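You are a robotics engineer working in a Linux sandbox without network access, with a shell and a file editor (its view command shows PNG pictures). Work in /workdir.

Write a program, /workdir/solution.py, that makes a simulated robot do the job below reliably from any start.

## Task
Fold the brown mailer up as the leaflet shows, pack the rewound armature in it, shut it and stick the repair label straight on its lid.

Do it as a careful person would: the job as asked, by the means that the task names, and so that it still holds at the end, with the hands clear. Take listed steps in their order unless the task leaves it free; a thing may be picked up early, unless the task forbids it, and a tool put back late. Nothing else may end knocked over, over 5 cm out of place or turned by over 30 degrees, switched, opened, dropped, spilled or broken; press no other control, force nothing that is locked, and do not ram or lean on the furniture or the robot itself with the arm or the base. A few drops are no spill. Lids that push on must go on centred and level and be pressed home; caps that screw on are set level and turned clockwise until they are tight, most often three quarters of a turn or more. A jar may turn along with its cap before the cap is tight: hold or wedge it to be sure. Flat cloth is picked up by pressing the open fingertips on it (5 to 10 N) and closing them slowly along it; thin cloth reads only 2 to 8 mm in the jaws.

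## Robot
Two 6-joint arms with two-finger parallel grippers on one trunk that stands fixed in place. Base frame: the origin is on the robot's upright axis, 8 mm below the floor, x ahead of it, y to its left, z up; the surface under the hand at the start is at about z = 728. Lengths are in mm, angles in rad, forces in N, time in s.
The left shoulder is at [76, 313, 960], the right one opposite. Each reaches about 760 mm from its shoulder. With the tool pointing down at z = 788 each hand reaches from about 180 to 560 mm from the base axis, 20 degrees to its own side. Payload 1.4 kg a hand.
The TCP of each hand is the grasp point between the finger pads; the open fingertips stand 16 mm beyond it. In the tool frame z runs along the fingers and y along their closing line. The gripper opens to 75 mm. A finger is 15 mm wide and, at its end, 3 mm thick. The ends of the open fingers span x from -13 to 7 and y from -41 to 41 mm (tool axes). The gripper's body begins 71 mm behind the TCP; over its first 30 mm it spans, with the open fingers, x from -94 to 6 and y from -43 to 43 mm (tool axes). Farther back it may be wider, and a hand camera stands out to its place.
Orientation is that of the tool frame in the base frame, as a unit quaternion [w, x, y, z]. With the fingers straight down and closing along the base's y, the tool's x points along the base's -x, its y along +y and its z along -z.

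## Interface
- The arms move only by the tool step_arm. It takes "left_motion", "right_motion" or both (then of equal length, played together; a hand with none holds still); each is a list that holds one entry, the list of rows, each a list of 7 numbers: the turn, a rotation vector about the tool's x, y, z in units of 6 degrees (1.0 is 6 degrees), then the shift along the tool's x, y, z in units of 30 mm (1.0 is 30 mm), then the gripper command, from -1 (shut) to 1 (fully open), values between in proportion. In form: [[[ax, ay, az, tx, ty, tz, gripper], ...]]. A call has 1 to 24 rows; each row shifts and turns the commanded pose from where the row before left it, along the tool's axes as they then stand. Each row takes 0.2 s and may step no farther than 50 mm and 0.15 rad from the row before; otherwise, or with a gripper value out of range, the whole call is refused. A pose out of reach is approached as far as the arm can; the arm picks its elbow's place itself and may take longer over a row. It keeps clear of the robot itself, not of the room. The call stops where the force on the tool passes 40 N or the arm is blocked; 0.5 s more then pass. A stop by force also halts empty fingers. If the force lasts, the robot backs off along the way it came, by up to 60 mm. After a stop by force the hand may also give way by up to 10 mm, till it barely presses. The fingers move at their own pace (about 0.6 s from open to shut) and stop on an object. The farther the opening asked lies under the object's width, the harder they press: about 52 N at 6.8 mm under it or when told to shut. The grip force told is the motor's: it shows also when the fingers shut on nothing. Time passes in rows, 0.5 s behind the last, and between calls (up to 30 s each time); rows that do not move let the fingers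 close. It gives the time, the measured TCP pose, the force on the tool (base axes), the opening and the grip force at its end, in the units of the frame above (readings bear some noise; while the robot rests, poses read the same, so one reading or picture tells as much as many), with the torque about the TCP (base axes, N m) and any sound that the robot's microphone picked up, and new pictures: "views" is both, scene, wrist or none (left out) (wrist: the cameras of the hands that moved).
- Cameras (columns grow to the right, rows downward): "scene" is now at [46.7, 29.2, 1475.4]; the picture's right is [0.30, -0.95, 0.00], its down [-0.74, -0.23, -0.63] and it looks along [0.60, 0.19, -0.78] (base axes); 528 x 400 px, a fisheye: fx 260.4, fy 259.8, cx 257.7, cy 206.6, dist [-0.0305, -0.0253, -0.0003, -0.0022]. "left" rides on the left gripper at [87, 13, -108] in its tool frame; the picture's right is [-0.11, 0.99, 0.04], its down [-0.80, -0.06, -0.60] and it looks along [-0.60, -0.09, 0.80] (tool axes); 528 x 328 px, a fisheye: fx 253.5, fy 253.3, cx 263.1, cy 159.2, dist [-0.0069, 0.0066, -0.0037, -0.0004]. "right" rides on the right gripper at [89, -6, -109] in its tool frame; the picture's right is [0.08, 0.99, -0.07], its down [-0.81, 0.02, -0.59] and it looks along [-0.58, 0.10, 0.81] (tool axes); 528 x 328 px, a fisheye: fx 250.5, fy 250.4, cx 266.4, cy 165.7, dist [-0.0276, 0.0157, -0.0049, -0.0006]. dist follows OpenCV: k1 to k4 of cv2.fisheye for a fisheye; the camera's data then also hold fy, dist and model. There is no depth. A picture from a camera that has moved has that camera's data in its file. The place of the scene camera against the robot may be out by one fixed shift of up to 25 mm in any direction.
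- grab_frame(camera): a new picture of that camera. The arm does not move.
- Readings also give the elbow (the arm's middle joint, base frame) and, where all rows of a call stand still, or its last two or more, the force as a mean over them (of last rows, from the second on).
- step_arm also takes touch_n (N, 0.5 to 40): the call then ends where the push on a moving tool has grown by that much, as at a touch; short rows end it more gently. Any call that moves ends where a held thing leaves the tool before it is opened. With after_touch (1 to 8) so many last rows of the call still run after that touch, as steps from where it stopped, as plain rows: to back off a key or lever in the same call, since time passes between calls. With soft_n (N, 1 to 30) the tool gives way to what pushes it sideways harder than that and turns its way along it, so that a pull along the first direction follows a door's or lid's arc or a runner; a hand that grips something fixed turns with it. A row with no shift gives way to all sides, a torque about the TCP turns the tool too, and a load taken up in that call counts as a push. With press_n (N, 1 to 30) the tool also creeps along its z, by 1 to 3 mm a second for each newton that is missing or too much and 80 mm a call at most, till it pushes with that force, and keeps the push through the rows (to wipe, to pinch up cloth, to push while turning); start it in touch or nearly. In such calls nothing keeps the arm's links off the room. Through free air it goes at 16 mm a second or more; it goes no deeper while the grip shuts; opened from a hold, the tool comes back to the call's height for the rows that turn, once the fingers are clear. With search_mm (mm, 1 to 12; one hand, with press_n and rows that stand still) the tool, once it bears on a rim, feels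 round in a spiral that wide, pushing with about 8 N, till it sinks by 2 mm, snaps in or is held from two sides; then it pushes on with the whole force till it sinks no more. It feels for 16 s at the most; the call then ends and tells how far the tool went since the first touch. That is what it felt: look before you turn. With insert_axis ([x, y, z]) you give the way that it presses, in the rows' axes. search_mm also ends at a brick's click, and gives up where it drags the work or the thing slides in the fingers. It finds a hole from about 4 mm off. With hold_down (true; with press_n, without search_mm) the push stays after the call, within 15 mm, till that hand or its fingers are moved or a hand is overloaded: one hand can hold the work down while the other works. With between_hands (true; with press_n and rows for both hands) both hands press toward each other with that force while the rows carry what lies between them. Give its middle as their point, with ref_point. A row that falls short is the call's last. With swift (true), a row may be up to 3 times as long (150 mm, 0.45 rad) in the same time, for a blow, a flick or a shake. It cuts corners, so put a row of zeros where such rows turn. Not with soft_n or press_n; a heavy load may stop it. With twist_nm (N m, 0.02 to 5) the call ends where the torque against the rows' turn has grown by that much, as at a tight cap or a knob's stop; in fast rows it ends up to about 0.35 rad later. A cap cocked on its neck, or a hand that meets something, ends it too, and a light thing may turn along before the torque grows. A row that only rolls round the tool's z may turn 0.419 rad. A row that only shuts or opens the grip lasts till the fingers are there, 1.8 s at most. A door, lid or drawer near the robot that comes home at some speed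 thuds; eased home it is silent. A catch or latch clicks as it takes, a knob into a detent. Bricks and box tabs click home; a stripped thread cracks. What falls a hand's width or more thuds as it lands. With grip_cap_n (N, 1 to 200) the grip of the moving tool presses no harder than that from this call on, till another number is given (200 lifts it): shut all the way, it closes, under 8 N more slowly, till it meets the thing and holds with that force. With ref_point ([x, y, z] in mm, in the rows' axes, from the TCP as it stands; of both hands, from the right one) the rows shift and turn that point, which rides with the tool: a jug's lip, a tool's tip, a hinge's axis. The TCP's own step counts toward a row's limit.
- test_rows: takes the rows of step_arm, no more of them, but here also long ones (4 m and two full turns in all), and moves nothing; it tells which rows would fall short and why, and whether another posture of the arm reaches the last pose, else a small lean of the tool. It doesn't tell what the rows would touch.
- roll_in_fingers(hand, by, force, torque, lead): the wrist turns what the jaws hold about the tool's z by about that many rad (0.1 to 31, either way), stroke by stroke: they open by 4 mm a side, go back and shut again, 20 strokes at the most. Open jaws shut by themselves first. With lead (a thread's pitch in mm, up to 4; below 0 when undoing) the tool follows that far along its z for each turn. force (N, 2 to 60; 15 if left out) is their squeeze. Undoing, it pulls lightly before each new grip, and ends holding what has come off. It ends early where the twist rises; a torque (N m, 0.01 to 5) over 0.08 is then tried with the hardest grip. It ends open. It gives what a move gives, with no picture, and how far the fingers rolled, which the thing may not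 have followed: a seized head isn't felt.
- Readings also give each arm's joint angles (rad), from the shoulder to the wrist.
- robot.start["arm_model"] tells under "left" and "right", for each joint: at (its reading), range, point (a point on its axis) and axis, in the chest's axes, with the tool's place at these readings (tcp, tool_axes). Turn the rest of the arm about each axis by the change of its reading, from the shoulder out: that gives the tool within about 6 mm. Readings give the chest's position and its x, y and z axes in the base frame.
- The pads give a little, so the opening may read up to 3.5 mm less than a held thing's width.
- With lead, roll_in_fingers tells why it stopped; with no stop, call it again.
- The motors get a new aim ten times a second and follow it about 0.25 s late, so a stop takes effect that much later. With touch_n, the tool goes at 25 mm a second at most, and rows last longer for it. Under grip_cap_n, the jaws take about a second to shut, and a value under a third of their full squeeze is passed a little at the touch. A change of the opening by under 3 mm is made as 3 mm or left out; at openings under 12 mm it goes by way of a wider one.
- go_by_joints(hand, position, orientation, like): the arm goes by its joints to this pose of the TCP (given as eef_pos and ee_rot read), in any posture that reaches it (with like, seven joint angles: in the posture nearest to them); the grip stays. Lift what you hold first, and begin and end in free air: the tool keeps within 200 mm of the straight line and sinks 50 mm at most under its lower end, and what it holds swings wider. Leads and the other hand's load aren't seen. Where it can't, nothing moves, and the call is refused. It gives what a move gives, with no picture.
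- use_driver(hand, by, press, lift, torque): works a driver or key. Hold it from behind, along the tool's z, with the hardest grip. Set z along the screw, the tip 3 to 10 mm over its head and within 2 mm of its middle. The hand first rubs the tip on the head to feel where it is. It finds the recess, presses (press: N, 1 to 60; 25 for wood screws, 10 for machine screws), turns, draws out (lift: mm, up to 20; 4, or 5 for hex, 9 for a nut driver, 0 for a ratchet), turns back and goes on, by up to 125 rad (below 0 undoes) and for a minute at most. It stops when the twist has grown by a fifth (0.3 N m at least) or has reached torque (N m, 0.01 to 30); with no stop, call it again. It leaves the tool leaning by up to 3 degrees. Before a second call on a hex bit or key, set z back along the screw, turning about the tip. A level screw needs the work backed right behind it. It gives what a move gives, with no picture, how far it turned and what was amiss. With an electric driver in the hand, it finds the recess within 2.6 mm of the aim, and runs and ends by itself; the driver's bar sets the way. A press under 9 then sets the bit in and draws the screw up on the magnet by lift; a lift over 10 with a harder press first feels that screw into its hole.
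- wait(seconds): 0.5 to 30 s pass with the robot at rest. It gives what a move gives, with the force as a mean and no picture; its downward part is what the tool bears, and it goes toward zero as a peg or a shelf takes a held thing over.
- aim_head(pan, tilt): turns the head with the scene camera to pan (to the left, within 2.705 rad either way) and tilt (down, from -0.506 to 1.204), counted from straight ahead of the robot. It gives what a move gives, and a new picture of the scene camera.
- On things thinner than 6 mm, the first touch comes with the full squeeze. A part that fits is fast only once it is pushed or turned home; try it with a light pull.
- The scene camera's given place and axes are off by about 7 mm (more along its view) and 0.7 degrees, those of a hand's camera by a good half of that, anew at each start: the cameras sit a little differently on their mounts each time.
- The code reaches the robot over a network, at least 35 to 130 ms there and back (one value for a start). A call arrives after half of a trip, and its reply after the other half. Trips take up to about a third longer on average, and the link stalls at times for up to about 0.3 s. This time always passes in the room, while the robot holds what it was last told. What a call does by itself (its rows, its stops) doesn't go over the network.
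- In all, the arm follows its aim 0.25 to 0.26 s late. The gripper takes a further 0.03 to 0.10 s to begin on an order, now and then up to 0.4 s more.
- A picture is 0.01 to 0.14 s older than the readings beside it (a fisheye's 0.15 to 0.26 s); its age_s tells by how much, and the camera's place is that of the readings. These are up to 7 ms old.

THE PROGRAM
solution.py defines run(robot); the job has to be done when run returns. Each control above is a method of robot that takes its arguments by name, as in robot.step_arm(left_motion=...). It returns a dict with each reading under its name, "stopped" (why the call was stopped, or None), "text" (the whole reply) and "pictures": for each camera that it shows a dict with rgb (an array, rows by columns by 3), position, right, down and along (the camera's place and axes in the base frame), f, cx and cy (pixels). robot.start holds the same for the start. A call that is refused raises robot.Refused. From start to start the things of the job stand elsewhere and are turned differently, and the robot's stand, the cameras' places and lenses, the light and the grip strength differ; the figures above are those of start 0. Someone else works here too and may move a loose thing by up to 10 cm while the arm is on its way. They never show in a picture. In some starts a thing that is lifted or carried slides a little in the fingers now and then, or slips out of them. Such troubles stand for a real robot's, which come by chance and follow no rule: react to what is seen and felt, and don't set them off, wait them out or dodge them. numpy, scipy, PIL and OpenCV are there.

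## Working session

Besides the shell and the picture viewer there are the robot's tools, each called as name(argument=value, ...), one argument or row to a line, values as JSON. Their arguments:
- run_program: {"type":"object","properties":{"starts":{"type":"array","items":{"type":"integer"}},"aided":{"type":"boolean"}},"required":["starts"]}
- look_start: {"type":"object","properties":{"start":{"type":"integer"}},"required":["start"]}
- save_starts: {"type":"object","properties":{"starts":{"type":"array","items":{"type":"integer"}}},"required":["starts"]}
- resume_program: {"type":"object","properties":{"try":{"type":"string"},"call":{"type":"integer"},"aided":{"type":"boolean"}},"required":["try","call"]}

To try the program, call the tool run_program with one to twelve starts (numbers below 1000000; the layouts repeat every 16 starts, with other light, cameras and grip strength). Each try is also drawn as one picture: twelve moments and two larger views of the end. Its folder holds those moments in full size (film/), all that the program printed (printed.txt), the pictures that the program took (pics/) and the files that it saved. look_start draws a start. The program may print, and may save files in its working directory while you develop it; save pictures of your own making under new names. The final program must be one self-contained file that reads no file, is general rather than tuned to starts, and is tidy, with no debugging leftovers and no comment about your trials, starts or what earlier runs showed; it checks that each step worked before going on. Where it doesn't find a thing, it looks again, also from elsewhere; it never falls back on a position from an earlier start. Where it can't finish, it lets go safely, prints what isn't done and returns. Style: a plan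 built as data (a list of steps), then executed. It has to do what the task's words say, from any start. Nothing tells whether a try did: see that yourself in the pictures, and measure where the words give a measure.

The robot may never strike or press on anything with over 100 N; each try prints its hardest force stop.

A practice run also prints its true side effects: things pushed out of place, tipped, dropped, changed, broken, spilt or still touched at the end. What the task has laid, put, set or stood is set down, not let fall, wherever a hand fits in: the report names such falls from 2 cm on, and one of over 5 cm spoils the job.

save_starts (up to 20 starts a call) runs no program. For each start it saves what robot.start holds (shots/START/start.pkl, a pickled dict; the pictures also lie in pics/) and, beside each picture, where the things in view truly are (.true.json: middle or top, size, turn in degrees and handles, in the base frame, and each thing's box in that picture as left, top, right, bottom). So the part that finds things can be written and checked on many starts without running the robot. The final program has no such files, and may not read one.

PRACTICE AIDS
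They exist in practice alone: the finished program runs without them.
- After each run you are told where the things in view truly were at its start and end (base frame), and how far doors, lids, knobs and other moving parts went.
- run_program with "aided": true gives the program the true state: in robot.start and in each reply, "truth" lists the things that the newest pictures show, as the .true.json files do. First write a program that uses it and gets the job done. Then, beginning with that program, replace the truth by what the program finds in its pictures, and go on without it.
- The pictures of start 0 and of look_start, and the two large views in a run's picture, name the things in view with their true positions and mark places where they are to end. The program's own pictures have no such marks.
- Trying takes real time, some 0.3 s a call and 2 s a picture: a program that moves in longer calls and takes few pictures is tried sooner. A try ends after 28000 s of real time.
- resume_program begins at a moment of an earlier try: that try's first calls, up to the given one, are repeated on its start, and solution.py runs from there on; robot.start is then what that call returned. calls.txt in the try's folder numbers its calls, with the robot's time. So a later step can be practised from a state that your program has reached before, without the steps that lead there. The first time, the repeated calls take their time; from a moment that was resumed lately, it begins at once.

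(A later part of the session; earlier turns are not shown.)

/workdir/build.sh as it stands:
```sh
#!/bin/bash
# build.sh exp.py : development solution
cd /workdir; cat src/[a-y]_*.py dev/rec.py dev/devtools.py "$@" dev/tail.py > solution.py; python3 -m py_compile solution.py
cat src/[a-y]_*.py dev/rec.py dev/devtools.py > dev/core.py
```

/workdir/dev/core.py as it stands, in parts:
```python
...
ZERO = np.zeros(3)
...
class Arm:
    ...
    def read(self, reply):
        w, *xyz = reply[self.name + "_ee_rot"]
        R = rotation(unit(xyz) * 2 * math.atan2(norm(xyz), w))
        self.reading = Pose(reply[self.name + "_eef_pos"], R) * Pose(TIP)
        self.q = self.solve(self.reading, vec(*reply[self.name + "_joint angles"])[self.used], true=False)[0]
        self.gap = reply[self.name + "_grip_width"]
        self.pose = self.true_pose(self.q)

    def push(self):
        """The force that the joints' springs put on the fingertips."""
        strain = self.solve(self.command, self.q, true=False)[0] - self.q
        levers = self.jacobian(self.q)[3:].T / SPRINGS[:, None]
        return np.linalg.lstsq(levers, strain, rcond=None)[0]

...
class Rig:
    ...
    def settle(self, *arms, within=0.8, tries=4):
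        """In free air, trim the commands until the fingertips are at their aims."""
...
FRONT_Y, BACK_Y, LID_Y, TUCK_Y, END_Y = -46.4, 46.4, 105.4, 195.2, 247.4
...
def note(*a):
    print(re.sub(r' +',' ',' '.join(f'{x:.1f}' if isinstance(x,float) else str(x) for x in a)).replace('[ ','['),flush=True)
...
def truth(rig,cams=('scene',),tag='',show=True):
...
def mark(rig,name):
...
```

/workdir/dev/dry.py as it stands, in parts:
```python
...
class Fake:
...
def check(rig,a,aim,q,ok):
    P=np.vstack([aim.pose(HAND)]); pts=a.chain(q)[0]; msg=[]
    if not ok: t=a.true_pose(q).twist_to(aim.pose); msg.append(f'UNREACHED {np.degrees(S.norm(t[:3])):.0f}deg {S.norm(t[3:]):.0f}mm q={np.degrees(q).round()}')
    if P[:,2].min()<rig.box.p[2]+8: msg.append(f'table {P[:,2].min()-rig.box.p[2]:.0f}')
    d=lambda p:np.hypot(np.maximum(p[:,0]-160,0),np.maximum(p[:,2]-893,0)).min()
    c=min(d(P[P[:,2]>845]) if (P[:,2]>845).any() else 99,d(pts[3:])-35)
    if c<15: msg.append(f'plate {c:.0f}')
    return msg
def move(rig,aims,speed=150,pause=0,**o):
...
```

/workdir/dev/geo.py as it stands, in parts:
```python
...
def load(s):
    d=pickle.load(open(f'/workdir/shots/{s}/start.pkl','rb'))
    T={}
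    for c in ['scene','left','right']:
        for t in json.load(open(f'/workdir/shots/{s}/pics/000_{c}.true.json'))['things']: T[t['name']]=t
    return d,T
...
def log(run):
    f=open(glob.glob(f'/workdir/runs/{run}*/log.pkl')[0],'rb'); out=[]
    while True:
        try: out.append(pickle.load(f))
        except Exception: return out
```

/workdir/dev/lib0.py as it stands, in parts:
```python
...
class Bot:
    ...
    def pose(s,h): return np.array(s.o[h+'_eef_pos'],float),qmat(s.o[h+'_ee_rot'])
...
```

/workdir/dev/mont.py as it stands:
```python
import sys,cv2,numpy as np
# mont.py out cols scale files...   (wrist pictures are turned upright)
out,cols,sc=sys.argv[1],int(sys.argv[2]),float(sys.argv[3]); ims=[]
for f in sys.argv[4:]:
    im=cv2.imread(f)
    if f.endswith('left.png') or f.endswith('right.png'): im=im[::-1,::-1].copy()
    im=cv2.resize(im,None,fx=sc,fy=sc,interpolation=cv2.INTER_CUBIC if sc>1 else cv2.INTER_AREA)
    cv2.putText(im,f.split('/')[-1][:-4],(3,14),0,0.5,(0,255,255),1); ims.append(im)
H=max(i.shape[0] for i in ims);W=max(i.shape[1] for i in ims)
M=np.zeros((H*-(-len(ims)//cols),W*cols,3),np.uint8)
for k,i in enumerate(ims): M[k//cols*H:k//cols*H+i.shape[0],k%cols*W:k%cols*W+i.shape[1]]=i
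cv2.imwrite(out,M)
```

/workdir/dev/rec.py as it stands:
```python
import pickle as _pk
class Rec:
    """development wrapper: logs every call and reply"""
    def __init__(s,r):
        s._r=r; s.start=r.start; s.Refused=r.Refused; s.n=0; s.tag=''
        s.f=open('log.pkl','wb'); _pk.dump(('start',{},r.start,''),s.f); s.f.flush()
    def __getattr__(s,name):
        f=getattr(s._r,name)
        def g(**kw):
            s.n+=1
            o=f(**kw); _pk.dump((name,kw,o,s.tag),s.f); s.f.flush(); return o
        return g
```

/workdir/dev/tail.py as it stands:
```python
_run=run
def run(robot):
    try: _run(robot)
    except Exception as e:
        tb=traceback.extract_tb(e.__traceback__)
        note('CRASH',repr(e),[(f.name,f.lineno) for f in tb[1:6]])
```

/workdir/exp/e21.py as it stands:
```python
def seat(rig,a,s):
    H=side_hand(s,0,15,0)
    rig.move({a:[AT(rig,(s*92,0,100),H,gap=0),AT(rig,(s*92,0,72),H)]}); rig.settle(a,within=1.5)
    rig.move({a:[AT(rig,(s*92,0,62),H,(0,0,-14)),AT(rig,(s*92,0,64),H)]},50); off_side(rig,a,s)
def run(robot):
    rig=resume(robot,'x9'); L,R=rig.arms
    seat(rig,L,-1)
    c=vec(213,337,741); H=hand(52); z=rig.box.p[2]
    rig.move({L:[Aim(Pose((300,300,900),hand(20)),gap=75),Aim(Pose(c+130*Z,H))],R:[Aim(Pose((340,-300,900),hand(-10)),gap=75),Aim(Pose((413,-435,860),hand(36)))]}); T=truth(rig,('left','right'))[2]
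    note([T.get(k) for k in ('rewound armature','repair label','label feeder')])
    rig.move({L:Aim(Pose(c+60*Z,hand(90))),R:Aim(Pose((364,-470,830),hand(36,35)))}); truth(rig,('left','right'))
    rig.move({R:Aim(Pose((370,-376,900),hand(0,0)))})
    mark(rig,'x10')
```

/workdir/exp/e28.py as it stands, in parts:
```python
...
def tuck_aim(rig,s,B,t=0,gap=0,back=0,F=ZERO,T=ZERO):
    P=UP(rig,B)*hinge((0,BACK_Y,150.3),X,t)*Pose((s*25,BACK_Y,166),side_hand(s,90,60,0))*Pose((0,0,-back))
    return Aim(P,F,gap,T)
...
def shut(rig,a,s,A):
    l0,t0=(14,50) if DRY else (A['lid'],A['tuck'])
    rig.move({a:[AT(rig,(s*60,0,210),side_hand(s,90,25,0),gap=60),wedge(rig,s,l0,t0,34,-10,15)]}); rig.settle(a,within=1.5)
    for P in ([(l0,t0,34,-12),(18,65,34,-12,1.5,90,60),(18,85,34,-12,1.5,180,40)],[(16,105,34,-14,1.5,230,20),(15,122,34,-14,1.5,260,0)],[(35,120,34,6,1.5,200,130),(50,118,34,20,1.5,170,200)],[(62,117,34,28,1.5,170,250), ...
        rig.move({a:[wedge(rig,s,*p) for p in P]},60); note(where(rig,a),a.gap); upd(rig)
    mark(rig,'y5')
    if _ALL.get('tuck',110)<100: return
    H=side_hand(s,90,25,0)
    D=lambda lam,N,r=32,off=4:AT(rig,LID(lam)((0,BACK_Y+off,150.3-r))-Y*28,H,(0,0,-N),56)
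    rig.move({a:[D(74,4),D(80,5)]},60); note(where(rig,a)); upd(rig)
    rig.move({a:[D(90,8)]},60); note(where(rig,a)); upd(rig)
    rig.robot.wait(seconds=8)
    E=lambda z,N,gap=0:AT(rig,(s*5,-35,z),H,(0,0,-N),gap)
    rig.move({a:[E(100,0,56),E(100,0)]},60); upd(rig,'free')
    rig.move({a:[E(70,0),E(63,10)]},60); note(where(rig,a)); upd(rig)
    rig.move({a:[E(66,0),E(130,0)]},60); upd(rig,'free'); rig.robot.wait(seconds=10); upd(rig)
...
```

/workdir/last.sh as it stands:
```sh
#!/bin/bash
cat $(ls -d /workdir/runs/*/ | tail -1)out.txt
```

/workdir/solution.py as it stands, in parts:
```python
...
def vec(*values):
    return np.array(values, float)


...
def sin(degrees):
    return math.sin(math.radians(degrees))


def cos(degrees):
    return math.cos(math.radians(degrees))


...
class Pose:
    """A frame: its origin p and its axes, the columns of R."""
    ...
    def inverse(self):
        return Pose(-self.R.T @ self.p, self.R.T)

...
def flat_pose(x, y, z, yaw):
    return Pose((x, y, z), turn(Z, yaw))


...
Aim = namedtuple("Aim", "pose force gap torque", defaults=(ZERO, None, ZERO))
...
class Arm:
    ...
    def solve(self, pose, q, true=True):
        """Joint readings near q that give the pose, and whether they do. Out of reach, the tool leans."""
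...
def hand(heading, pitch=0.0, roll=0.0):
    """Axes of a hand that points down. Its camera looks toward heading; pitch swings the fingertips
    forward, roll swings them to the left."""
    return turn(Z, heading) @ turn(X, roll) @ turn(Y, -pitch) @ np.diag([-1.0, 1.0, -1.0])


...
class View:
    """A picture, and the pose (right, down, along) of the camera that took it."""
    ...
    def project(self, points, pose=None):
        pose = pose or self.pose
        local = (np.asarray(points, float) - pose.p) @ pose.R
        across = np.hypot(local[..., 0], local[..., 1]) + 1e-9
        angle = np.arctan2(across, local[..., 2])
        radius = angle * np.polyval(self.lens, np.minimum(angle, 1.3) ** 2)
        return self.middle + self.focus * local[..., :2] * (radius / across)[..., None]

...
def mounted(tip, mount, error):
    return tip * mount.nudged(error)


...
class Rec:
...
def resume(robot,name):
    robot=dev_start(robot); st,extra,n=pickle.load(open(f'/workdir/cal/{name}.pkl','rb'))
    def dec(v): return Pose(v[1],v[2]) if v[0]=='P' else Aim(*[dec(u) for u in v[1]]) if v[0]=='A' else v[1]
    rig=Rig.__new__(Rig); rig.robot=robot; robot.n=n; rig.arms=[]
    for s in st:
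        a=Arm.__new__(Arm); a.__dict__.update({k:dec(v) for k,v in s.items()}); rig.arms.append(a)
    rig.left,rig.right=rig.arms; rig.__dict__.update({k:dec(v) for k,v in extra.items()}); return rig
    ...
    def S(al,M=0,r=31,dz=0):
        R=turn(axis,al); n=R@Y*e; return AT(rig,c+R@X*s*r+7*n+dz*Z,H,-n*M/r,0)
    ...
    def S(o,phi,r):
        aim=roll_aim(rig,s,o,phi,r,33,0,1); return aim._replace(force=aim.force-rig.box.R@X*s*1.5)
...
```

```bash
cd /workdir && python3 - <<'EOF'
s=open('exp/e28.py').read()
s=s.replace("[(35,122,34,6,1.5,200,100)],[(50,122,34,21,1.5,170,150)],[(63,122,34,30,1.5,170,170)]","[(35,120,34,6,1.5,200,130),(50,118,34,20,1.5,170,200)],[(62,117,34,28,1.5,170,250),(72,117,34,33,1.5,170,300)]")
s=s.replace("[D(66,3),D(80,5)]","[D(74,4),D(80,5)]").replace("s*5,BACK_Y","0,BACK_Y")
open('exp/e28.py','w').write(s)
EOF
./build.sh exp/e9.py exp/e15.py exp/e16.py exp/e18.py exp/e19.py exp/e21.py exp/e23.py exp/e26.py exp/e27.py exp/e28.py && python3 dev/dry.py
```

```text
(no output)
```

resume_program(
  try="063_start7",
  call=406,
  aided=true,
)

```text
start 7: the program ran to its end; ended at 476 s after 46 calls; force stops 0; side effects: none; picture: runs/065_start7/film.png
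truly, at the start (base frame, mm): brown mailer middle [335.0, 4.0, 724.0], turned -75.0 degrees; rewound armature middle [213.0, 337.0, 741.0], turned 52.0 degrees; brown mailer inside top [339.0, 5.0, 726.0], turned -75.0 degrees; repair label middle [413.0, -435.0, 798.0], turned -54.0 degrees; brown mailer left back ear middle [378.0, 134.0, 724.0], turned to 0.0 degrees (shut 90.0, open 0.0); brown mailer left outer wall middle [302.0, 128.0, 724.0], turned to -0.0 degrees (shut 90.0, open 0.0); brown mailer left wall top middle [294.0, 160.0, 724.0], turned to -0.0 degrees (shut 90.0, open 0.0); brown mailer left lid wing middle [453.0, 147.0, 724.0], turned to 0.0 degrees (shut 90.0, open 0.0); brown mailer left inner wall middle [286.0, 191.0, 724.0], turned to -0.0 degrees (shut 90.0, open 0.0); brown mailer back wall middle [408.0, 24.0, 724.0], turned to -0.0 degrees (shut 90.0, open 0.0); brown mailer right inner wall middle [383.0, -182.0, 724.0], turned to -0.0 degrees (shut 90.0, open 0.0); brown mailer left front ear middle [234.0, 97.0, 724.0], turned to -0.0 degrees (shut 90.0, open 0.0); brown mailer right wall top middle [375.0, -151.0, 724.0], turned to -0.0 degrees (shut 90.0, open 0.0); brown mailer lid middle [480.0, 42.0, 724.0], turned to -0.0 degrees (shut 90.0, open 0.0); brown mailer right outer wall middle [367.0, -119.0, 724.0], turned to -0.0 degrees (shut 90.0, open 0.0); brown mailer right front ear middle [292.0, -126.0, 724.0], turned to -0.0 degrees (shut 90.0, open 0.0)
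truly, at the end (base frame, mm): repair label middle [413.0, -435.0, 798.0], turned -54.0 degrees; brown mailer lid middle [400.0, 15.0, 781.0], turned to 91.5 degrees (shut 90.0, open 0.0); brown mailer front wall middle [353.0, 18.0, 754.0], turned to 89.1 degrees (shut 90.0, open 0.0); brown mailer tuck flap middle [356.0, 18.0, 753.0], turned to 88.1 degrees (shut 90.0, open 0.0); brown mailer left wall top middle [405.0, 110.0, 783.0], turned to 94.0 degrees (shut 90.0, open 0.0); brown mailer left lid wing middle [406.0, 102.0, 760.0], turned to 89.2 degrees (shut 90.0, open 0.0); brown mailer back wall middle [446.0, 13.0, 754.0], turned to 91.3 degrees (shut 90.0, open 0.0); brown mailer left front ear middle [378.0, 112.0, 753.0], turned to 89.4 degrees (shut 90.0, open 0.0); brown mailer left inner wall middle [405.0, 107.0, 754.0], turned to 85.3 degrees (shut 90.0, open 0.0); brown mailer right wall top middle [395.0, -80.0, 783.0], turned to 94.5 degrees (shut 90.0, open 0.0); brown mailer left outer wall middle [405.0, 114.0, 754.0], turned to 89.5 degrees (shut 90.0, open 0.0); brown mailer right lid wing middle [397.0, -72.0, 760.0], turned to 89.0 degrees (shut 90.0, open 0.0); brown mailer right inner wall middle [395.0, -76.0, 754.0], turned to 84.8 degrees (shut 90.0, open 0.0); brown mailer right outer wall middle [395.0, -83.0, 754.0], turned to 89.6 degrees (shut 90.0, open 0.0); label feeder middle [454.0, -406.0, 760.0], turned -54.0 degrees; leaflet middle [710.0, -109.0, 856.0], turned -99.0 degrees
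truly, parts that move: brown mailer left back ear turns from 90 (shut) to 0 (open) degrees: 0 at the start, 0 to 89.4 on the way, 89.4 at the end; brown mailer left outer wall turns from 90 (shut) to 0 (open) degrees: -0 at the start, -0 to 89.6 on the way, 89.5 at the end; brown mailer left wall top turns from 90 (shut) to 0 (open) degrees: -0 at the start, -0 to 94 on the way, 94 at the end; brown mailer left lid wing turns from 90 (shut) to 0 (open) degrees: 0 at the start, 0 to 89.2 on the way, 89.2 at the end; brown mailer left inner wall turns from 90 (shut) to 0 (open) degrees: -0 at the start, -0 to 85.3 on the way, 85.3 at the end; brown mailer back wall turns from 90 (shut) to 0 (open) degrees: -0 at the start, -0 to 91.3 on the way, 91.3 at the end; brown mailer right inner wall turns from 90 (shut) to 0 (open) degrees: -0 at the start, -0 to 84.8 on the way, 84.8 at the end; brown mailer left front ear turns from 90 (shut) to 0 (open) degrees: -0 at the start, -0 to 89.4 on the way, 89.4 at the end
```

```bash
cd /workdir && ./last.sh
```

```text
#409 B=91 F=89 Li=85 Lo=89 Lt=94 Lw=89 Ro=89 Rt=94 Rw=88 box=(399, 15, 724, -93, 0) lid=14 tuck=44
l [-4.6 12.1 137.5] F[0.9 2.4 -6.1] 41.0
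#415 Lbe=89 Ri=84 lid=24 tuck=71
l [-5. 16.9 126.5] F[1.4 4.4 -8.5] 36.5
#419 B=89 tuck=107
l [-4. -23. 87.4] F[-0.2 1.3 -3.2] 36.5
#423 B=91 Lfe=89 lid=58
l [-1.8 -26.1 65.4] F[1.5 4.4 -8.2] 41.8
#427 box=(401, 15, 724, -93, 0) lid=74 tuck=101
MARK y5 427
l [-3.7 -34.8 70.2] F[0.5 -1.4 -4. ]
#431 lid=80 tuck=98
l [-3.5 -36. 59.5] F[0.5 -1.2 -6.7]
#435 lid=91 tuck=88
#440 free 
l [-13.2 -42.1 58. ] F[1. 0.2 -10.6]
#444 
#448 free 
#452 
MARK y6 452
```

```bash
cd /workdir
python3 - <<'EOF'
import cv2
im=cv2.imread('/workdir/runs/065_start7/film.png'); cv2.imwrite('/workdir/tmp/a.png',im[600:])
import sys; sys.path.insert(0,'/workdir/dev')
from geo import *
for s in range(16):
    d,T=load(s); f=lambda n:(' '.join(f'{v:.0f}' for v in T[n]['centre'])+f" y{T[n]['yaw']:.0f}") if n in T else '-'
    print(s,'| lab',f('repair label'),T.get('repair label',{}).get('size'),'| fd',f('label feeder'),'| arm',f('rewound armature'),'| box',f('brown mailer'),'| leaf',f('leaflet'))
EOF
```

```text
0 | lab 393 -305 803 y-73 [70.0, 66.0, 0.0] | fd 441 -290 765 y-73 | arm 510 301 746 y-170 | box 391 82 729 y83 | leaf -
1 | lab 325 -393 800 y-102 [70.0, 66.0, 0.0] | fd 374 -403 762 y-102 | arm 551 355 742 y0 | box 443 70 726 y-62 | leaf -
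2 | lab 546 -177 801 y-86 [70.0, 66.0, 0.0] | fd - | arm 595 276 743 y64 | box 406 101 727 y-117 | leaf -
3 | lab 336 -315 803 y-94 [70.0, 66.0, 0.0] | fd 386 -318 765 y-94 | arm 446 264 746 y77 | box 380 21 729 y110 | leaf -
4 | lab 428 -301 789 y-109 [70.0, 66.0, 0.0] | fd 475 -317 751 y-109 | arm 352 258 732 y174 | box 442 21 715 y-55 | leaf -
5 | lab 468 -492 797 y-56 [70.0, 66.0, 0.0] | fd - | arm 335 195 740 y60 | box 292 -140 723 y114 | leaf -
6 | lab 635 -89 787 y-108 [70.0, 66.0, 0.0] | fd - | arm 578 438 730 y-109 | box 466 95 713 y26 | leaf -
7 | lab 413 -435 798 y-54 [70.0, 66.0, 0.0] | fd - | arm 213 337 741 y52 | box 335 4 724 y-75 | leaf -
8 | lab 262 -366 802 y-106 [70.0, 66.0, 0.0] | fd 310 -379 764 y-106 | arm 318 256 745 y-40 | box 323 -43 728 y-96 | leaf -
9 | lab 492 -316 791 y-62 [70.0, 66.0, 0.0] | fd 536 -292 753 y-62 | arm 445 472 734 y-124 | box 410 242 717 y-143 | leaf -
10 | lab 414 -255 805 y-122 [70.0, 66.0, 0.0] | fd 457 -281 767 y-122 | arm 394 345 748 y145 | box 393 54 731 y175 | leaf -
11 | lab 581 -209 798 y-53 [70.0, 66.0, 0.0] | fd 621 -179 760 y-53 | arm 351 507 740 y-169 | box 415 197 724 y-62 | leaf -
12 | lab 509 -291 799 y-107 [70.0, 66.0, 0.0] | fd 556 -306 761 y-107 | arm 487 368 742 y-130 | box 457 77 725 y133 | leaf -
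13 | lab 467 -336 792 y-75 [70.0, 66.0, 0.0] | fd 515 -323 754 y-75 | arm 639 310 734 y-92 | box 517 95 718 y148 | leaf -
14 | lab 488 -410 797 y-98 [70.0, 66.0, 0.0] | fd 537 -417 759 y-98 | arm 402 292 740 y-100 | box 454 -110 723 y-113 | leaf -
15 | lab 502 -206 786 y-64 [70.0, 66.0, 0.0] | fd 547 -184 748 y-64 | arm 536 441 728 y164 | box 441 135 712 y-78 | leaf -
```

View /workdir/tmp/a.png

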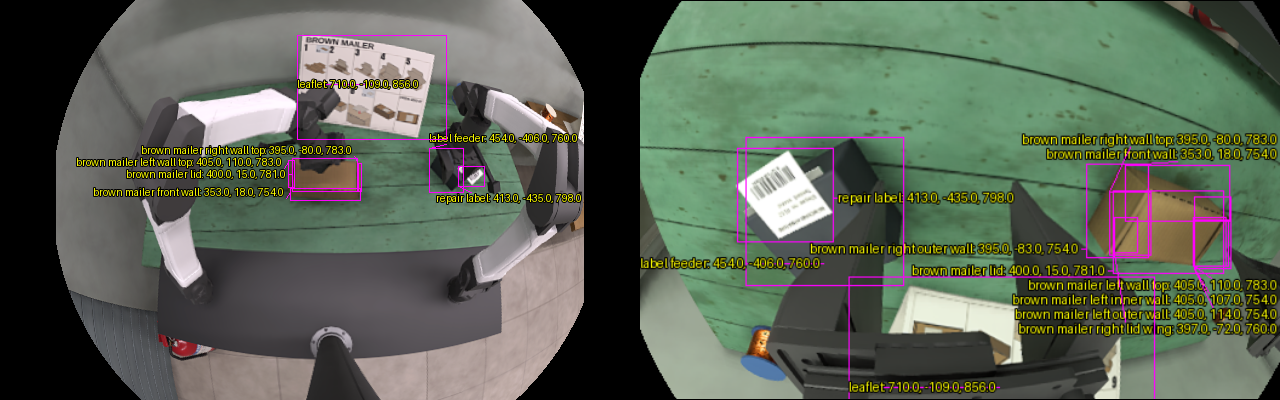

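```bash
cd /workdir && cat > tmp/r.py <<'EOF'
import sys; sys.path.insert(0,'/workdir/dev'); sys.path.insert(0,'/workdir')
import dry; from solution import *
import solution as S, geo
rig=S.resume(dry.Fake(),'y6'); L,R=rig.arms
def test(p,h,a=R):
    out=[]
    for c in (1,-1):
        o=''
        for inc in (15,25,35,45,55,65):
            P=Pose(p,hand(h-90*c,0,c*(90-inc))); q,_=a.solve(Pose(p,hand(h-60*c)),vec(0,.5,1.5,1,1.57,0)); q,ok=a.solve(P,q); m=dry.check(rig,a,Aim(P),q,True)
            o+=('p' if any('plate' in x for x in m) else '+') if ok else '.'
        out.append(o)
    return ' '.join(out)
for s in range(16):
    t=geo.load(s)[1]['repair label']; h=t['yaw']+90; F=flat_pose(*t['centre'],h)
    print(s,t['centre'][:2],h,'front',test(F((-15,0,0)),h),'| from left',test(F((-22,15,0)),h-90),'| from right',test(F((-22,-15,0)),h+90),'| L',test(F((-22,15,0)),h-90,L))
for x in (380,420,450):
  for h in (0,20,45,90): print('box',x,h,test(vec(x,-20,790)-15*vec(cos(h),sin(h),0),h))
EOF
python3 tmp/r.py
```

```text
0 [393.0, -305.0] 17.0 front .p++++ ..++++ | from left ...... ++++++ | from right ...+++ ...... | L +++++. ++++..
1 [325.0, -393.0] -12.0 front ...+++ ....++ | from left ...... .+++++ | from right ..pp++ ...... | L +++... ......
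2 [546.0, -177.0] 4.0 front ++++++ ++++++ | from left ...... ...... | from right ....++ ...... | L +..... ++....
3 [336.0, -315.0] -4.0 front ....++ ....++ | from left ...... .+++++ | from right .+++++ ...... | L +++++. ++++..
4 [428.0, -301.0] -19.0 front ..++++ .+++++ | from left ...... ....++ | from right ++++++ ...... | L +..... ......
5 [468.0, -492.0] 34.0 front ++++++ ...... | from left +++... ++++++ | from right ...... ...... | L ...... ......
6 [635.0, -89.0] -18.0 front ++.... ++++.. | from left ...... ...... | from right +++... ...... | L ...... ......
7 [413.0, -435.0] 36.0 front ++++++ ...... | from left .+.... ++++++ | from right ...... .....+ | L ...... ......
8 [262.0, -366.0] -16.0 front .....p .....p | from left ...... .ppppp | from right .ppppp ...... | L ppp... ppp...
9 [492.0, -316.0] 28.0 front ++++++ .+++.. | from left ...... ++++++ | from right ...... ...... | L +++... ++....
10 [414.0, -255.0] -32.0 front ...... ++++++ | from left ...... .....+ | from right ++++++ ...... | L ...... ......
11 [581.0, -209.0] 37.0 front ++++++ ++++++ | from left ...... ++++++ | from right ...... ...... | L ++++.. +++...
12 [509.0, -291.0] -17.0 front .+++++ ++++++ | from left ...... ...... | from right ++++++ ...... | L ...... ......
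13 [467.0, -336.0] 15.0 front ++++++ .+++++ | from left ...... ++++++ | from right .....+ ...... | L +++... +.....
14 [488.0, -410.0] -8.0 front .+++++ .+++++ | from left ...... ..++++ | from right ....++ ...... | L ...... ......
15 [502.0, -206.0] 26.0 front ++++++ .+++++ | from left ...... .+++++ | from right ...... ...... | L +++++. +++++.
box 380 0 p..... pp++++
box 380 20 .p++++ pp++++
box 380 45 .+++++ .p++++
box 380 90 ++++++ ......
box 420 0 p..... ++++++
box 420 20 .+++++ p+++++
box 420 45 ++++++ .+++++
box 420 90 ++++++ ......
box 450 0 ++.... ++++++
box 450 20 ++++++ ++++++
box 450 45 ++++++ ++++++
box 450 90 ++++++ ......
```

```bash
cd /workdir && cat > exp/e29.py <<'EOF'
def park(rig,*arms): rig.move({a:Aim(Pose((330,a.side*310,890),hand(-a.side*10)),gap=60) for a in arms})
def lab(rig,tag='',cams=('right',)):
    T=truth(rig,cams,tag)[2]; t=T.get('repair label')
    if t: note({k:v for k,v in t.items() if k not in('name','box')})
    return t
def run(robot):
    rig=resume(robot,'y6'); L,R=rig.arms
    F=flat_pose(413,-435,798.3,36); inc=45; H=hand(-90,0,90-inc)
    G=lambda x,z=0,gap=30,H=H:Aim(F*Pose((x,0,z),H),ZERO,gap)
    rig.move({L:Aim(Pose((330,310,890),hand(-10)),gap=60),R:[G(-60,50),G(-50)]}); rig.settle(R); lab(rig,'before')
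    rig.move({R:G(-17)},40); lab(rig,'in')
    rig.move({R:G(-17,0,0)},60,grip_cap_n=200); note(R.gap); lab(rig,'shut'); mark(rig,'z1')
    for x,z in ((-18,8),(-22,20),(-35,40),(-50,80)):
        rig.move({R:G(x,z,0)},30); note(R.push()); lab(rig,'pull')
    mark(rig,'z2')
EOF
./build.sh exp/e15.py exp/e29.py && python3 dev/dry.py
```

```text
(no output)
```

resume_program(
  try="065_start7",
  call=452,
  aided=true,
)

```text
start 7: the program ran to its end; ended at 493 s after 18 calls; force stops 0; side effects: post label is still touched; picture: runs/066_start7/film.png
truly, at the start (base frame, mm): brown mailer middle [335.0, 4.0, 724.0], turned -75.0 degrees; rewound armature middle [213.0, 337.0, 741.0], turned 52.0 degrees; brown mailer inside top [339.0, 5.0, 726.0], turned -75.0 degrees; repair label middle [413.0, -435.0, 798.0], turned -54.0 degrees; brown mailer left back ear middle [378.0, 134.0, 724.0], turned to 0.0 degrees (shut 90.0, open 0.0); brown mailer left outer wall middle [302.0, 128.0, 724.0], turned to -0.0 degrees (shut 90.0, open 0.0); brown mailer left wall top middle [294.0, 160.0, 724.0], turned to -0.0 degrees (shut 90.0, open 0.0); brown mailer left lid wing middle [453.0, 147.0, 724.0], turned to 0.0 degrees (shut 90.0, open 0.0); brown mailer left inner wall middle [286.0, 191.0, 724.0], turned to -0.0 degrees (shut 90.0, open 0.0); brown mailer back wall middle [408.0, 24.0, 724.0], turned to -0.0 degrees (shut 90.0, open 0.0); brown mailer right inner wall middle [383.0, -182.0, 724.0], turned to -0.0 degrees (shut 90.0, open 0.0); brown mailer left front ear middle [234.0, 97.0, 724.0], turned to -0.0 degrees (shut 90.0, open 0.0); brown mailer right wall top middle [375.0, -151.0, 724.0], turned to -0.0 degrees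 (shut 90.0, open 0.0); brown mailer lid middle [480.0, 42.0, 724.0], turned to -0.0 degrees (shut 90.0, open 0.0); brown mailer right outer wall middle [367.0, -119.0, 724.0], turned to -0.0 degrees (shut 90.0, open 0.0); brown mailer right front ear middle [292.0, -126.0, 724.0], turned to -0.0 degrees (shut 90.0, open 0.0)
truly, at the end (base frame, mm): brown mailer middle [400.0, 15.0, 724.0], turned -93.0 degrees; rewound armature middle [401.0, 12.0, 744.0], turned -92.0 degrees; brown mailer inside top [404.0, 15.0, 726.0], turned -93.0 degrees; repair label middle [374.0, -457.0, 831.0], turned -53.0 degrees; label feeder middle [405.0, -435.0, 775.0], turned -53.0 degrees; brown mailer left wall top middle [405.0, 110.0, 783.0], turned to 94.0 degrees (shut 90.0, open 0.0); brown mailer left outer wall middle [405.0, 114.0, 754.0], turned to 89.5 degrees (shut 90.0, open 0.0); brown mailer left lid wing middle [406.0, 102.0, 760.0], turned to 89.2 degrees (shut 90.0, open 0.0); brown mailer lid middle [400.0, 15.0, 781.0], turned to 91.5 degrees (shut 90.0, open 0.0); brown mailer front wall middle [353.0, 18.0, 754.0], turned to 89.1 degrees (shut 90.0, open 0.0); brown mailer tuck flap middle [356.0, 18.0, 753.0], turned to 88.1 degrees (shut 90.0, open 0.0); brown mailer back wall middle [446.0, 13.0, 754.0], turned to 91.3 degrees (shut 90.0, open 0.0); brown mailer right wall top middle [395.0, -80.0, 783.0], turned to 94.5 degrees (shut 90.0, open 0.0); brown mailer right outer wall middle [395.0, -83.0, 754.0], turned to 89.6 degrees (shut 90.0, open 0.0); brown mailer right inner wall middle [395.0, -76.0, 754.0], turned to 84.8 degrees (shut 90.0, open 0.0); brown mailer right lid wing middle [397.0, -72.0, 760.0], turned to 89.0 degrees (shut 90.0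, open 0.0)
truly, parts that move: brown mailer left back ear turns from 90 (shut) to 0 (open) degrees: 0 at the start, 0 to 0 on the way, 0 at the end; brown mailer left outer wall turns from 90 (shut) to 0 (open) degrees: -0 at the start, -0 to 89.6 on the way, 89.5 at the end; brown mailer left wall top turns from 90 (shut) to 0 (open) degrees: -0 at the start, -0 to 94 on the way, 94 at the end; brown mailer left lid wing turns from 90 (shut) to 0 (open) degrees: 0 at the start, 0 to 89.2 on the way, 89.2 at the end; brown mailer left inner wall turns from 90 (shut) to 0 (open) degrees: -0 at the start, -0 to 85.3 on the way, 85.3 at the end; brown mailer back wall turns from 90 (shut) to 0 (open) degrees: -0 at the start, -0 to 91.3 on the way, 91.3 at the end; brown mailer right inner wall turns from 90 (shut) to 0 (open) degrees: -0 at the start, -0 to 84.8 on the way, 84.8 at the end; brown mailer left front ear turns from 90 (shut) to 0 (open) degrees: -0 at the start, -0 to -0 on the way, -0 at the end
```

```bash
cd /workdir && ./last.sh; python3 dev/mont.py tmp/m.png 3 0.9 $(ls $(ls -d runs/*/ | tail -1)pics/*right.png | sed -n '1,3p;5,7p')
```

```text
#458 before B=91 F=89 Lo=89 Lt=94 Lw=89 Ri=84 Ro=89 Rt=94 box=(400, 15, 724, -93, 0) lid=91 tuck=88
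{'centre': [413.0, -435.0, 798.0], 'size': [70.0, 66.0, 0.0], 'yaw': -54.0, 'tilt': 0, 'foot_top_z': [798.0, 799.0]}
#460 in 
{'centre': [413.0, -435.0, 798.0], 'size': [70.0, 66.0, 0.0], 'yaw': -54.0, 'tilt': 0, 'foot_top_z': [798.0, 799.0]}
0.0
#462 shut 
{'centre': [413.0, -435.0, 806.0], 'size': [70.0, 66.0, 0.0], 'yaw': -54.0, 'tilt': 0, 'foot_top_z': [798.0, 814.0]}
MARK z1 462
[-3.3 -2.7 3. ]
#464 pull 
{'centre': [413.0, -435.0, 806.0], 'size': [70.0, 66.0, 0.0], 'yaw': -54.0, 'tilt': 0, 'foot_top_z': [798.0, 814.0]}
[-6.8 -4.9 8.5]
#466 pull 
{'centre': [412.0, -436.0, 806.0], 'size': [70.0, 66.0, 0.0], 'yaw': -54.0, 'tilt': 0, 'foot_top_z': [798.0, 814.0]}
[-6.5 -4.9 15.3]
#468 pull Rw=89
{'centre': [392.0, -446.0, 807.0], 'size': [70.0, 66.0, 0.0], 'yaw': -54.0, 'tilt': 0, 'foot_top_z': [798.0, 816.0]}
[-4.6 -4.7 18.3]
#470 pull 
{'centre': [374.0, -457.0, 831.0], 'size': [70.0, 66.0, 0.0], 'yaw': -53.0, 'tilt': 16, 'foot_top_z': [816.0, 846.0]}
MARK z2 470
```

View /workdir/tmp/m.png

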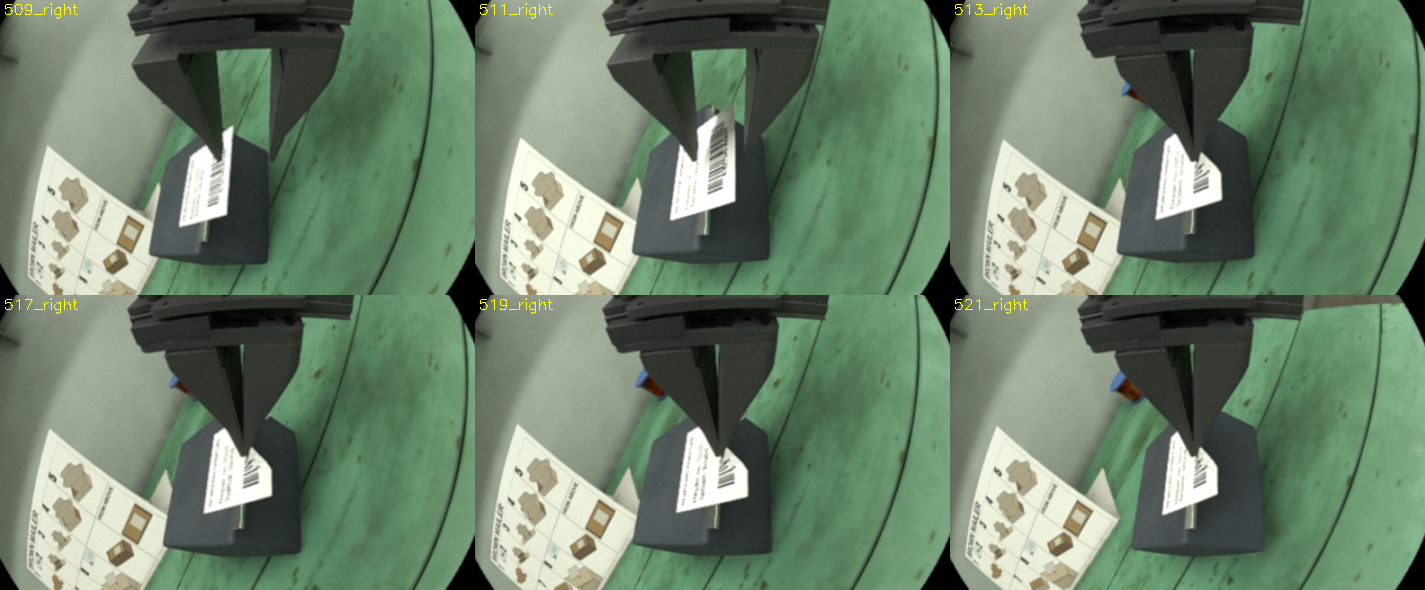

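```bash
cd /workdir && python3 - <<'EOF'
import sys,cv2,numpy as np; sys.path.insert(0,'dev')
from geo import *
L=log('066')
for n,kw,o,tag in L:
    if n=='step_arm': print(o['time_s'],o['right_eef_pos'],o['right_force'],o['right_grip_width'],o['right_grasp_force'],o.get('heard'))
    if n=='grab_frame':
        for t in o['truth']:
            if t['name']=='label feeder': print('   ',{k:v for k,v in t.items() if k!='name'})
ims=[cv2.resize(cv2.imread(f'runs/066_start7/pics/{k}_right.png')[::-1,::-1][100:310,150:330],None,fx=3,fy=3,interpolation=cv2.INTER_CUBIC) for k in (509,521)]
cv2.imwrite('tmp/a.png',np.hstack(ims))
EOF
```

```text
479.9 [368.1, -457.6, 812.0] [-0.1, -0.2, 1.2] 29.6 0.1 None
480.7 [369.0, -458.5, 808.4] [-1.1, 2.5, 1.0] 29.6 0.1 None
481.5 [369.1, -458.4, 808.6] [0.6, 0.1, 0.3] 29.6 0.0 None
482.3 [369.1, -457.8, 808.9] [-3.0, 4.6, 0.5] 29.6 0.1 None
483.0 [371.0, -460.6, 811.7] [-0.4, 0.9, -0.1] 29.6 0.1 None
    {'centre': [454.0, -406.0, 760.0], 'size': [120.0, 118.0, 75.0], 'yaw': -54.0, 'tilt': 0, 'foot_top_z': [723.0, 798.0]}
484.7 [394.7, -441.1, 807.1] [-3.4, 0.5, 0.0] 29.6 0.2 None
    {'centre': [454.0, -406.0, 760.0], 'size': [120.0, 118.0, 75.0], 'yaw': -54.0, 'tilt': 0, 'foot_top_z': [723.0, 798.0]}
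487.0 [397.0, -439.2, 812.6] [-1.6, 0.0, 1.4] 0.0 50.2 None
    {'centre': [454.0, -406.0, 760.0], 'size': [120.0, 118.0, 75.0], 'yaw': -54.0, 'tilt': 0, 'foot_top_z': [723.0, 798.0]}
488.1 [396.5, -440.6, 813.3] [1.4, 1.6, -3.7] 0.0 50.4 None
    {'centre': [454.0, -406.0, 760.0], 'size': [120.0, 118.0, 75.0], 'yaw': -54.0, 'tilt': 0, 'foot_top_z': [723.0, 798.0]}
489.3 [394.8, -440.6, 814.4] [7.2, 1.8, -10.5] 0.0 50.4 None
    {'centre': [453.0, -406.0, 760.0], 'size': [120.0, 118.0, 75.0], 'yaw': -54.0, 'tilt': 0, 'foot_top_z': [723.0, 798.0]}
490.8 [376.0, -449.2, 817.3] [5.5, 2.4, -15.5] 0.4 50.9 None
    {'centre': [432.0, -417.0, 761.0], 'size': [120.0, 118.0, 75.0], 'yaw': -54.0, 'tilt': 0, 'foot_top_z': [723.0, 798.0]}
493.0 [360.6, -459.0, 848.7] [3.2, 1.8, -15.6] 0.0 50.0 None
    {'centre': [405.0, -435.0, 775.0], 'size': [120.0, 118.0, 75.0], 'yaw': -53.0, 'tilt': 16, 'foot_top_z': [723.0, 828.0]}
```

View /workdir/tmp/a.png

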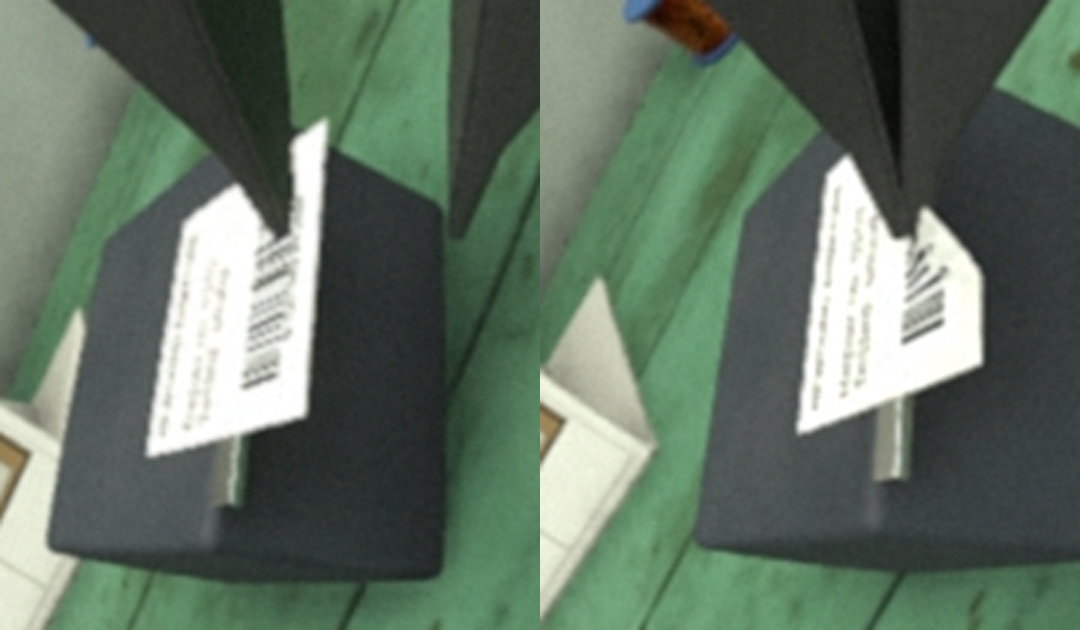

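```bash
cd /workdir && cat > tmp/r.py <<'EOF'
import sys; sys.path.insert(0,'/workdir/dev'); sys.path.insert(0,'/workdir')
import dry; from solution import *
import solution as S, geo
rig=S.resume(dry.Fake(),'y6'); L,R=rig.arms
F=flat_pose(413,-435,798.3,36); ims=[]
for n,kw,o,tag in geo.log('066'):
    if n=='step_arm': R.read(o)
    if n=='grab_frame' and tag in('before','in','shut'):
        v=View(o['pictures']['right']); v.pose=mounted(R.pose,R.reading.inverse()*v.told,R.errors['camera'])
        print(tag,(F.inverse()*R.pose).p)
        im=cv2.resize(v.rgb[:,:,::-1].copy(),None,fx=4,fy=4,interpolation=cv2.INTER_CUBIC)
        for P,c in ((F([(x,y,0) for x in(-33,-9,33) for y in(-35,35)]),(0,0,255)),(R.pose([(x,y*R.gap/2,0) for x in(-4,6) for y in(-1,1)]),(0,255,255)),(F([(x,y,z) for x in(-9,109) for y in(-60,60) for z in(0,-75)]),(255,0,0))):
            for p in v.project(P): cv2.circle(im,tuple(int(u) for u in p*4+1.5),3,c,-1)
        ims.append(im[::-1,::-1][400:1240,640:1280])
cv2.imwrite('tmp/a.png',cv2.resize(np.hstack(ims[1:]),None,fx=.8,fy=.8))
EOF
python3 tmp/r.py
```

```text
before [-49.5  -1.8   0.8]
in [-17.8   0.6  -2.5]
shut [-14.7   1.1   3.4]
```

View /workdir/tmp/a.png

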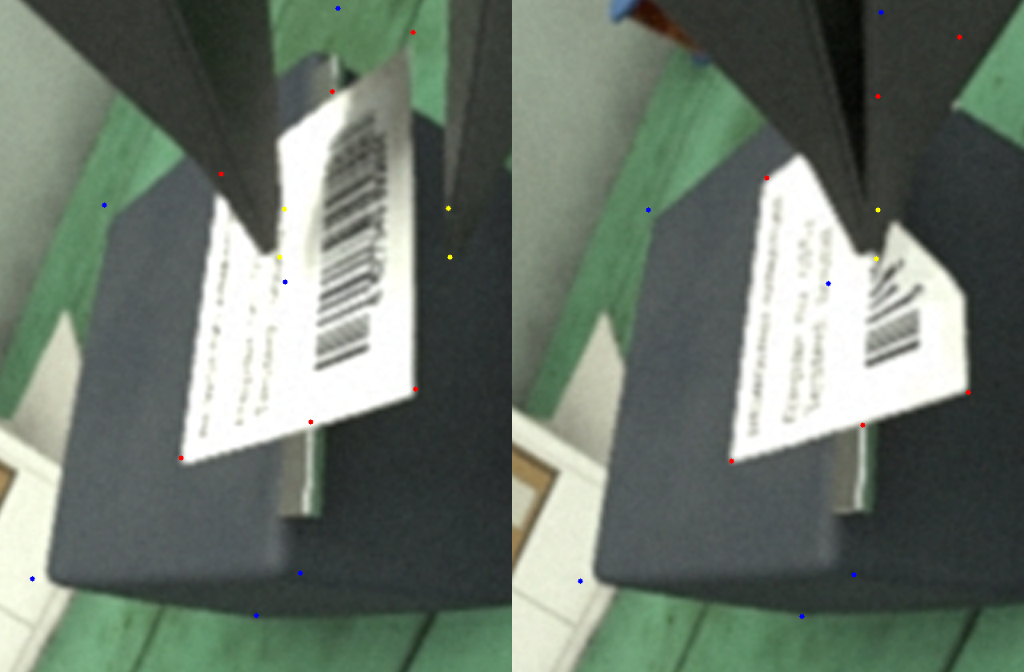

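```bash
cd /workdir && python3 - <<'EOF'
s=open('exp/e29.py').read()
s=s[:s.index("def lab")]+'''def lab(rig,tag='',cams=('right',)):
    T=truth(rig,cams,tag,False)[2]; t=T.get('repair label'); f=T.get('label feeder',{})
    if t: note(rig.robot.n,tag,t['centre'],t['yaw'],t['tilt'],t['foot_top_z'],f.get('centre'),rig.right.push())
    return t
def run(robot):
    rig=resume(robot,'y6'); L,R=rig.arms
    F=flat_pose(413,-435,798.3,36); inc=15; H=hand(-90,0,90-inc)
    G=lambda x,z=0,gap=30,f=ZERO,H=H:Aim(F*Pose((x,0,z),H),F.R@vec(*f),gap)
    rig.move({L:Aim(Pose((330,310,890),hand(-10)),gap=60),R:[G(-60,50),G(-50)]}); rig.settle(R)
    rig.move({R:G(-24)},40); rig.settle(R); lab(rig,'in')
    rig.move({R:G(-24,0,0)},60,grip_cap_n=200); lab(rig,'shut'); mark(rig,'z1')
    for tag,P in (('up',[G(-22,8,0,(0,0,2))]),('up2',[G(-16,16,0,(0,0,4))]),('over',[G(-5,20,0,(2,0,4))]),('over2',[G(10,20,0,(4,0,2))]),('out',[G(-16,12,0),G(-30,0,0,(-5,0,0))]),('down',[G(-24,-10,0,(-4,0,-4))])):
        rig.move({R:P},30,pause=3); note((F.inverse()*R.pose).p); t=lab(rig,tag)
        if t['foot_top_z'][0]>802: break
    mark(rig,'z2')
'''
open('exp/e29.py','w').write(s)
EOF
./build.sh exp/e15.py exp/e29.py
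```

```text
(no output)
```

resume_program(
  try="065_start7",
  call=452,
  aided=true,
)

```text
start 7: the program ran to its end; ended at 493 s after 18 calls; force stops 0; side effects: post label is still touched; picture: runs/067_start7/film.png
truly, at the start (base frame, mm): brown mailer middle [335.0, 4.0, 724.0], turned -75.0 degrees; rewound armature middle [213.0, 337.0, 741.0], turned 52.0 degrees; brown mailer inside top [339.0, 5.0, 726.0], turned -75.0 degrees; repair label middle [413.0, -435.0, 798.0], turned -54.0 degrees; brown mailer left back ear middle [378.0, 134.0, 724.0], turned to 0.0 degrees (shut 90.0, open 0.0); brown mailer left outer wall middle [302.0, 128.0, 724.0], turned to -0.0 degrees (shut 90.0, open 0.0); brown mailer left wall top middle [294.0, 160.0, 724.0], turned to -0.0 degrees (shut 90.0, open 0.0); brown mailer left lid wing middle [453.0, 147.0, 724.0], turned to 0.0 degrees (shut 90.0, open 0.0); brown mailer left inner wall middle [286.0, 191.0, 724.0], turned to -0.0 degrees (shut 90.0, open 0.0); brown mailer back wall middle [408.0, 24.0, 724.0], turned to -0.0 degrees (shut 90.0, open 0.0); brown mailer right inner wall middle [383.0, -182.0, 724.0], turned to -0.0 degrees (shut 90.0, open 0.0); brown mailer left front ear middle [234.0, 97.0, 724.0], turned to -0.0 degrees (shut 90.0, open 0.0); brown mailer right wall top middle [375.0, -151.0, 724.0], turned to -0.0 degrees (shut 90.0, open 0.0); brown mailer lid middle [480.0, 42.0, 724.0], turned to -0.0 degrees (shut 90.0, open 0.0); brown mailer right outer wall middle [367.0, -119.0, 724.0], turned to -0.0 degrees (shut 90.0, open 0.0); brown mailer right front ear middle [292.0, -126.0, 724.0], turned to -0.0 degrees (shut 90.0, open 0.0)
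truly, at the end (base frame, mm): repair label middle [418.0, -432.0, 809.0], turned -54.0 degrees; label feeder middle [456.0, -404.0, 765.0], turned -54.0 degrees; brown mailer left wall top middle [405.0, 110.0, 783.0], turned to 94.0 degrees (shut 90.0, open 0.0); brown mailer left front ear middle [378.0, 112.0, 753.0], turned to 89.4 degrees (shut 90.0, open 0.0); brown mailer left outer wall middle [405.0, 114.0, 754.0], turned to 89.5 degrees (shut 90.0, open 0.0); brown mailer left inner wall middle [405.0, 107.0, 754.0], turned to 85.3 degrees (shut 90.0, open 0.0); brown mailer left lid wing middle [406.0, 102.0, 760.0], turned to 89.2 degrees (shut 90.0, open 0.0); brown mailer lid middle [400.0, 15.0, 781.0], turned to 91.5 degrees (shut 90.0, open 0.0); brown mailer front wall middle [353.0, 18.0, 754.0], turned to 89.1 degrees (shut 90.0, open 0.0); brown mailer tuck flap middle [356.0, 18.0, 753.0], turned to 88.1 degrees (shut 90.0, open 0.0); brown mailer back wall middle [446.0, 13.0, 754.0], turned to 91.3 degrees (shut 90.0, open 0.0); brown mailer right wall top middle [395.0, -80.0, 783.0], turned to 94.5 degrees (shut 90.0, open 0.0); brown mailer right outer wall middle [395.0, -83.0, 754.0], turned to 89.6 degrees (shut 90.0, open 0.0); brown mailer right inner wall middle [395.0, -76.0, 754.0], turned to 84.8 degrees (shut 90.0, open 0.0); winding wire reel middle [802.0, -549.0, 758.0], turned -67.0 degrees
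truly, parts that move: brown mailer left back ear turns from 90 (shut) to 0 (open) degrees: 0 at the start, 0 to 0 on the way, 0 at the end; brown mailer left outer wall turns from 90 (shut) to 0 (open) degrees: -0 at the start, -0 to 89.5 on the way, 89.5 at the end; brown mailer left wall top turns from 90 (shut) to 0 (open) degrees: -0 at the start, -0 to 94 on the way, 94 at the end; brown mailer left lid wing turns from 90 (shut) to 0 (open) degrees: 0 at the start, 0 to 89.2 on the way, 89.2 at the end; brown mailer left inner wall turns from 90 (shut) to 0 (open) degrees: -0 at the start, -0 to 85.3 on the way, 85.3 at the end; brown mailer back wall turns from 90 (shut) to 0 (open) degrees: -0 at the start, -0 to 91.3 on the way, 91.3 at the end; brown mailer right inner wall turns from 90 (shut) to 0 (open) degrees: -0 at the start, -0 to 84.8 on the way, 84.8 at the end; brown mailer left front ear turns from 90 (shut) to 0 (open) degrees: -0 at the start, -0 to 89.4 on the way, 89.4 at the end
```

```bash
cd /workdir && ./last.sh; cat > dev/crop.py <<'EOF'
import sys,cv2,glob,numpy as np
# crop.py cam cols scale x0 x1 y0 y1 [slice]
cam,cols,sc=sys.argv[1],int(sys.argv[2]),float(sys.argv[3]); x0,x1,y0,y1=map(int,sys.argv[4:8])
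fs=sorted(glob.glob(sorted(glob.glob('/workdir/runs/*'))[-1]+f'/pics/*{cam}.png'))
if len(sys.argv)>8: fs=eval('fs['+sys.argv[8]+']')
ims=[cv2.resize((cv2.imread(f) if cam=='scene' else cv2.imread(f)[::-1,::-1])[y0:y1,x0:x1],None,fx=sc,fy=sc,interpolation=cv2.INTER_CUBIC) for f in fs]
ims+=[0*ims[0]]*(-len(ims)%cols)
cv2.imwrite('/workdir/tmp/m.png',np.vstack([np.hstack(ims[i:i+cols]) for i in range(0,len(ims),cols)]))
EOF
python3 dev/crop.py right 4 1.7 170 350 80 260
```

```text
462 in [413.0, -435.0, 798.0] -54.0 0 [798.0, 799.0] [454.0, -406.0, 760.0] [0.5 -0.5 0.6]
464 shut [413.0, -435.0, 801.0] -54.0 0 [798.0, 804.0] [454.0, -406.0, 760.0] [-0.5 -0.4 0.2]
MARK z1 464
[-23.1 -0.2 3.4]
466 up [413.0, -435.0, 802.0] -54.0 0 [798.0, 805.0] [454.0, -406.0, 760.0] [-1.5 -0. 3.1]
[-23.9 0.5 5.5]
468 up2 [413.0, -435.0, 802.0] -54.0 0 [798.0, 806.0] [454.0, -406.0, 760.0] [4.5 1.9 5. ]
[-17.3 -0.4 12.7]
470 over [418.0, -432.0, 809.0] -54.0 4 [803.0, 814.0] [456.0, -404.0, 765.0] [10.8 5.4 4. ]
MARK z2 470
```

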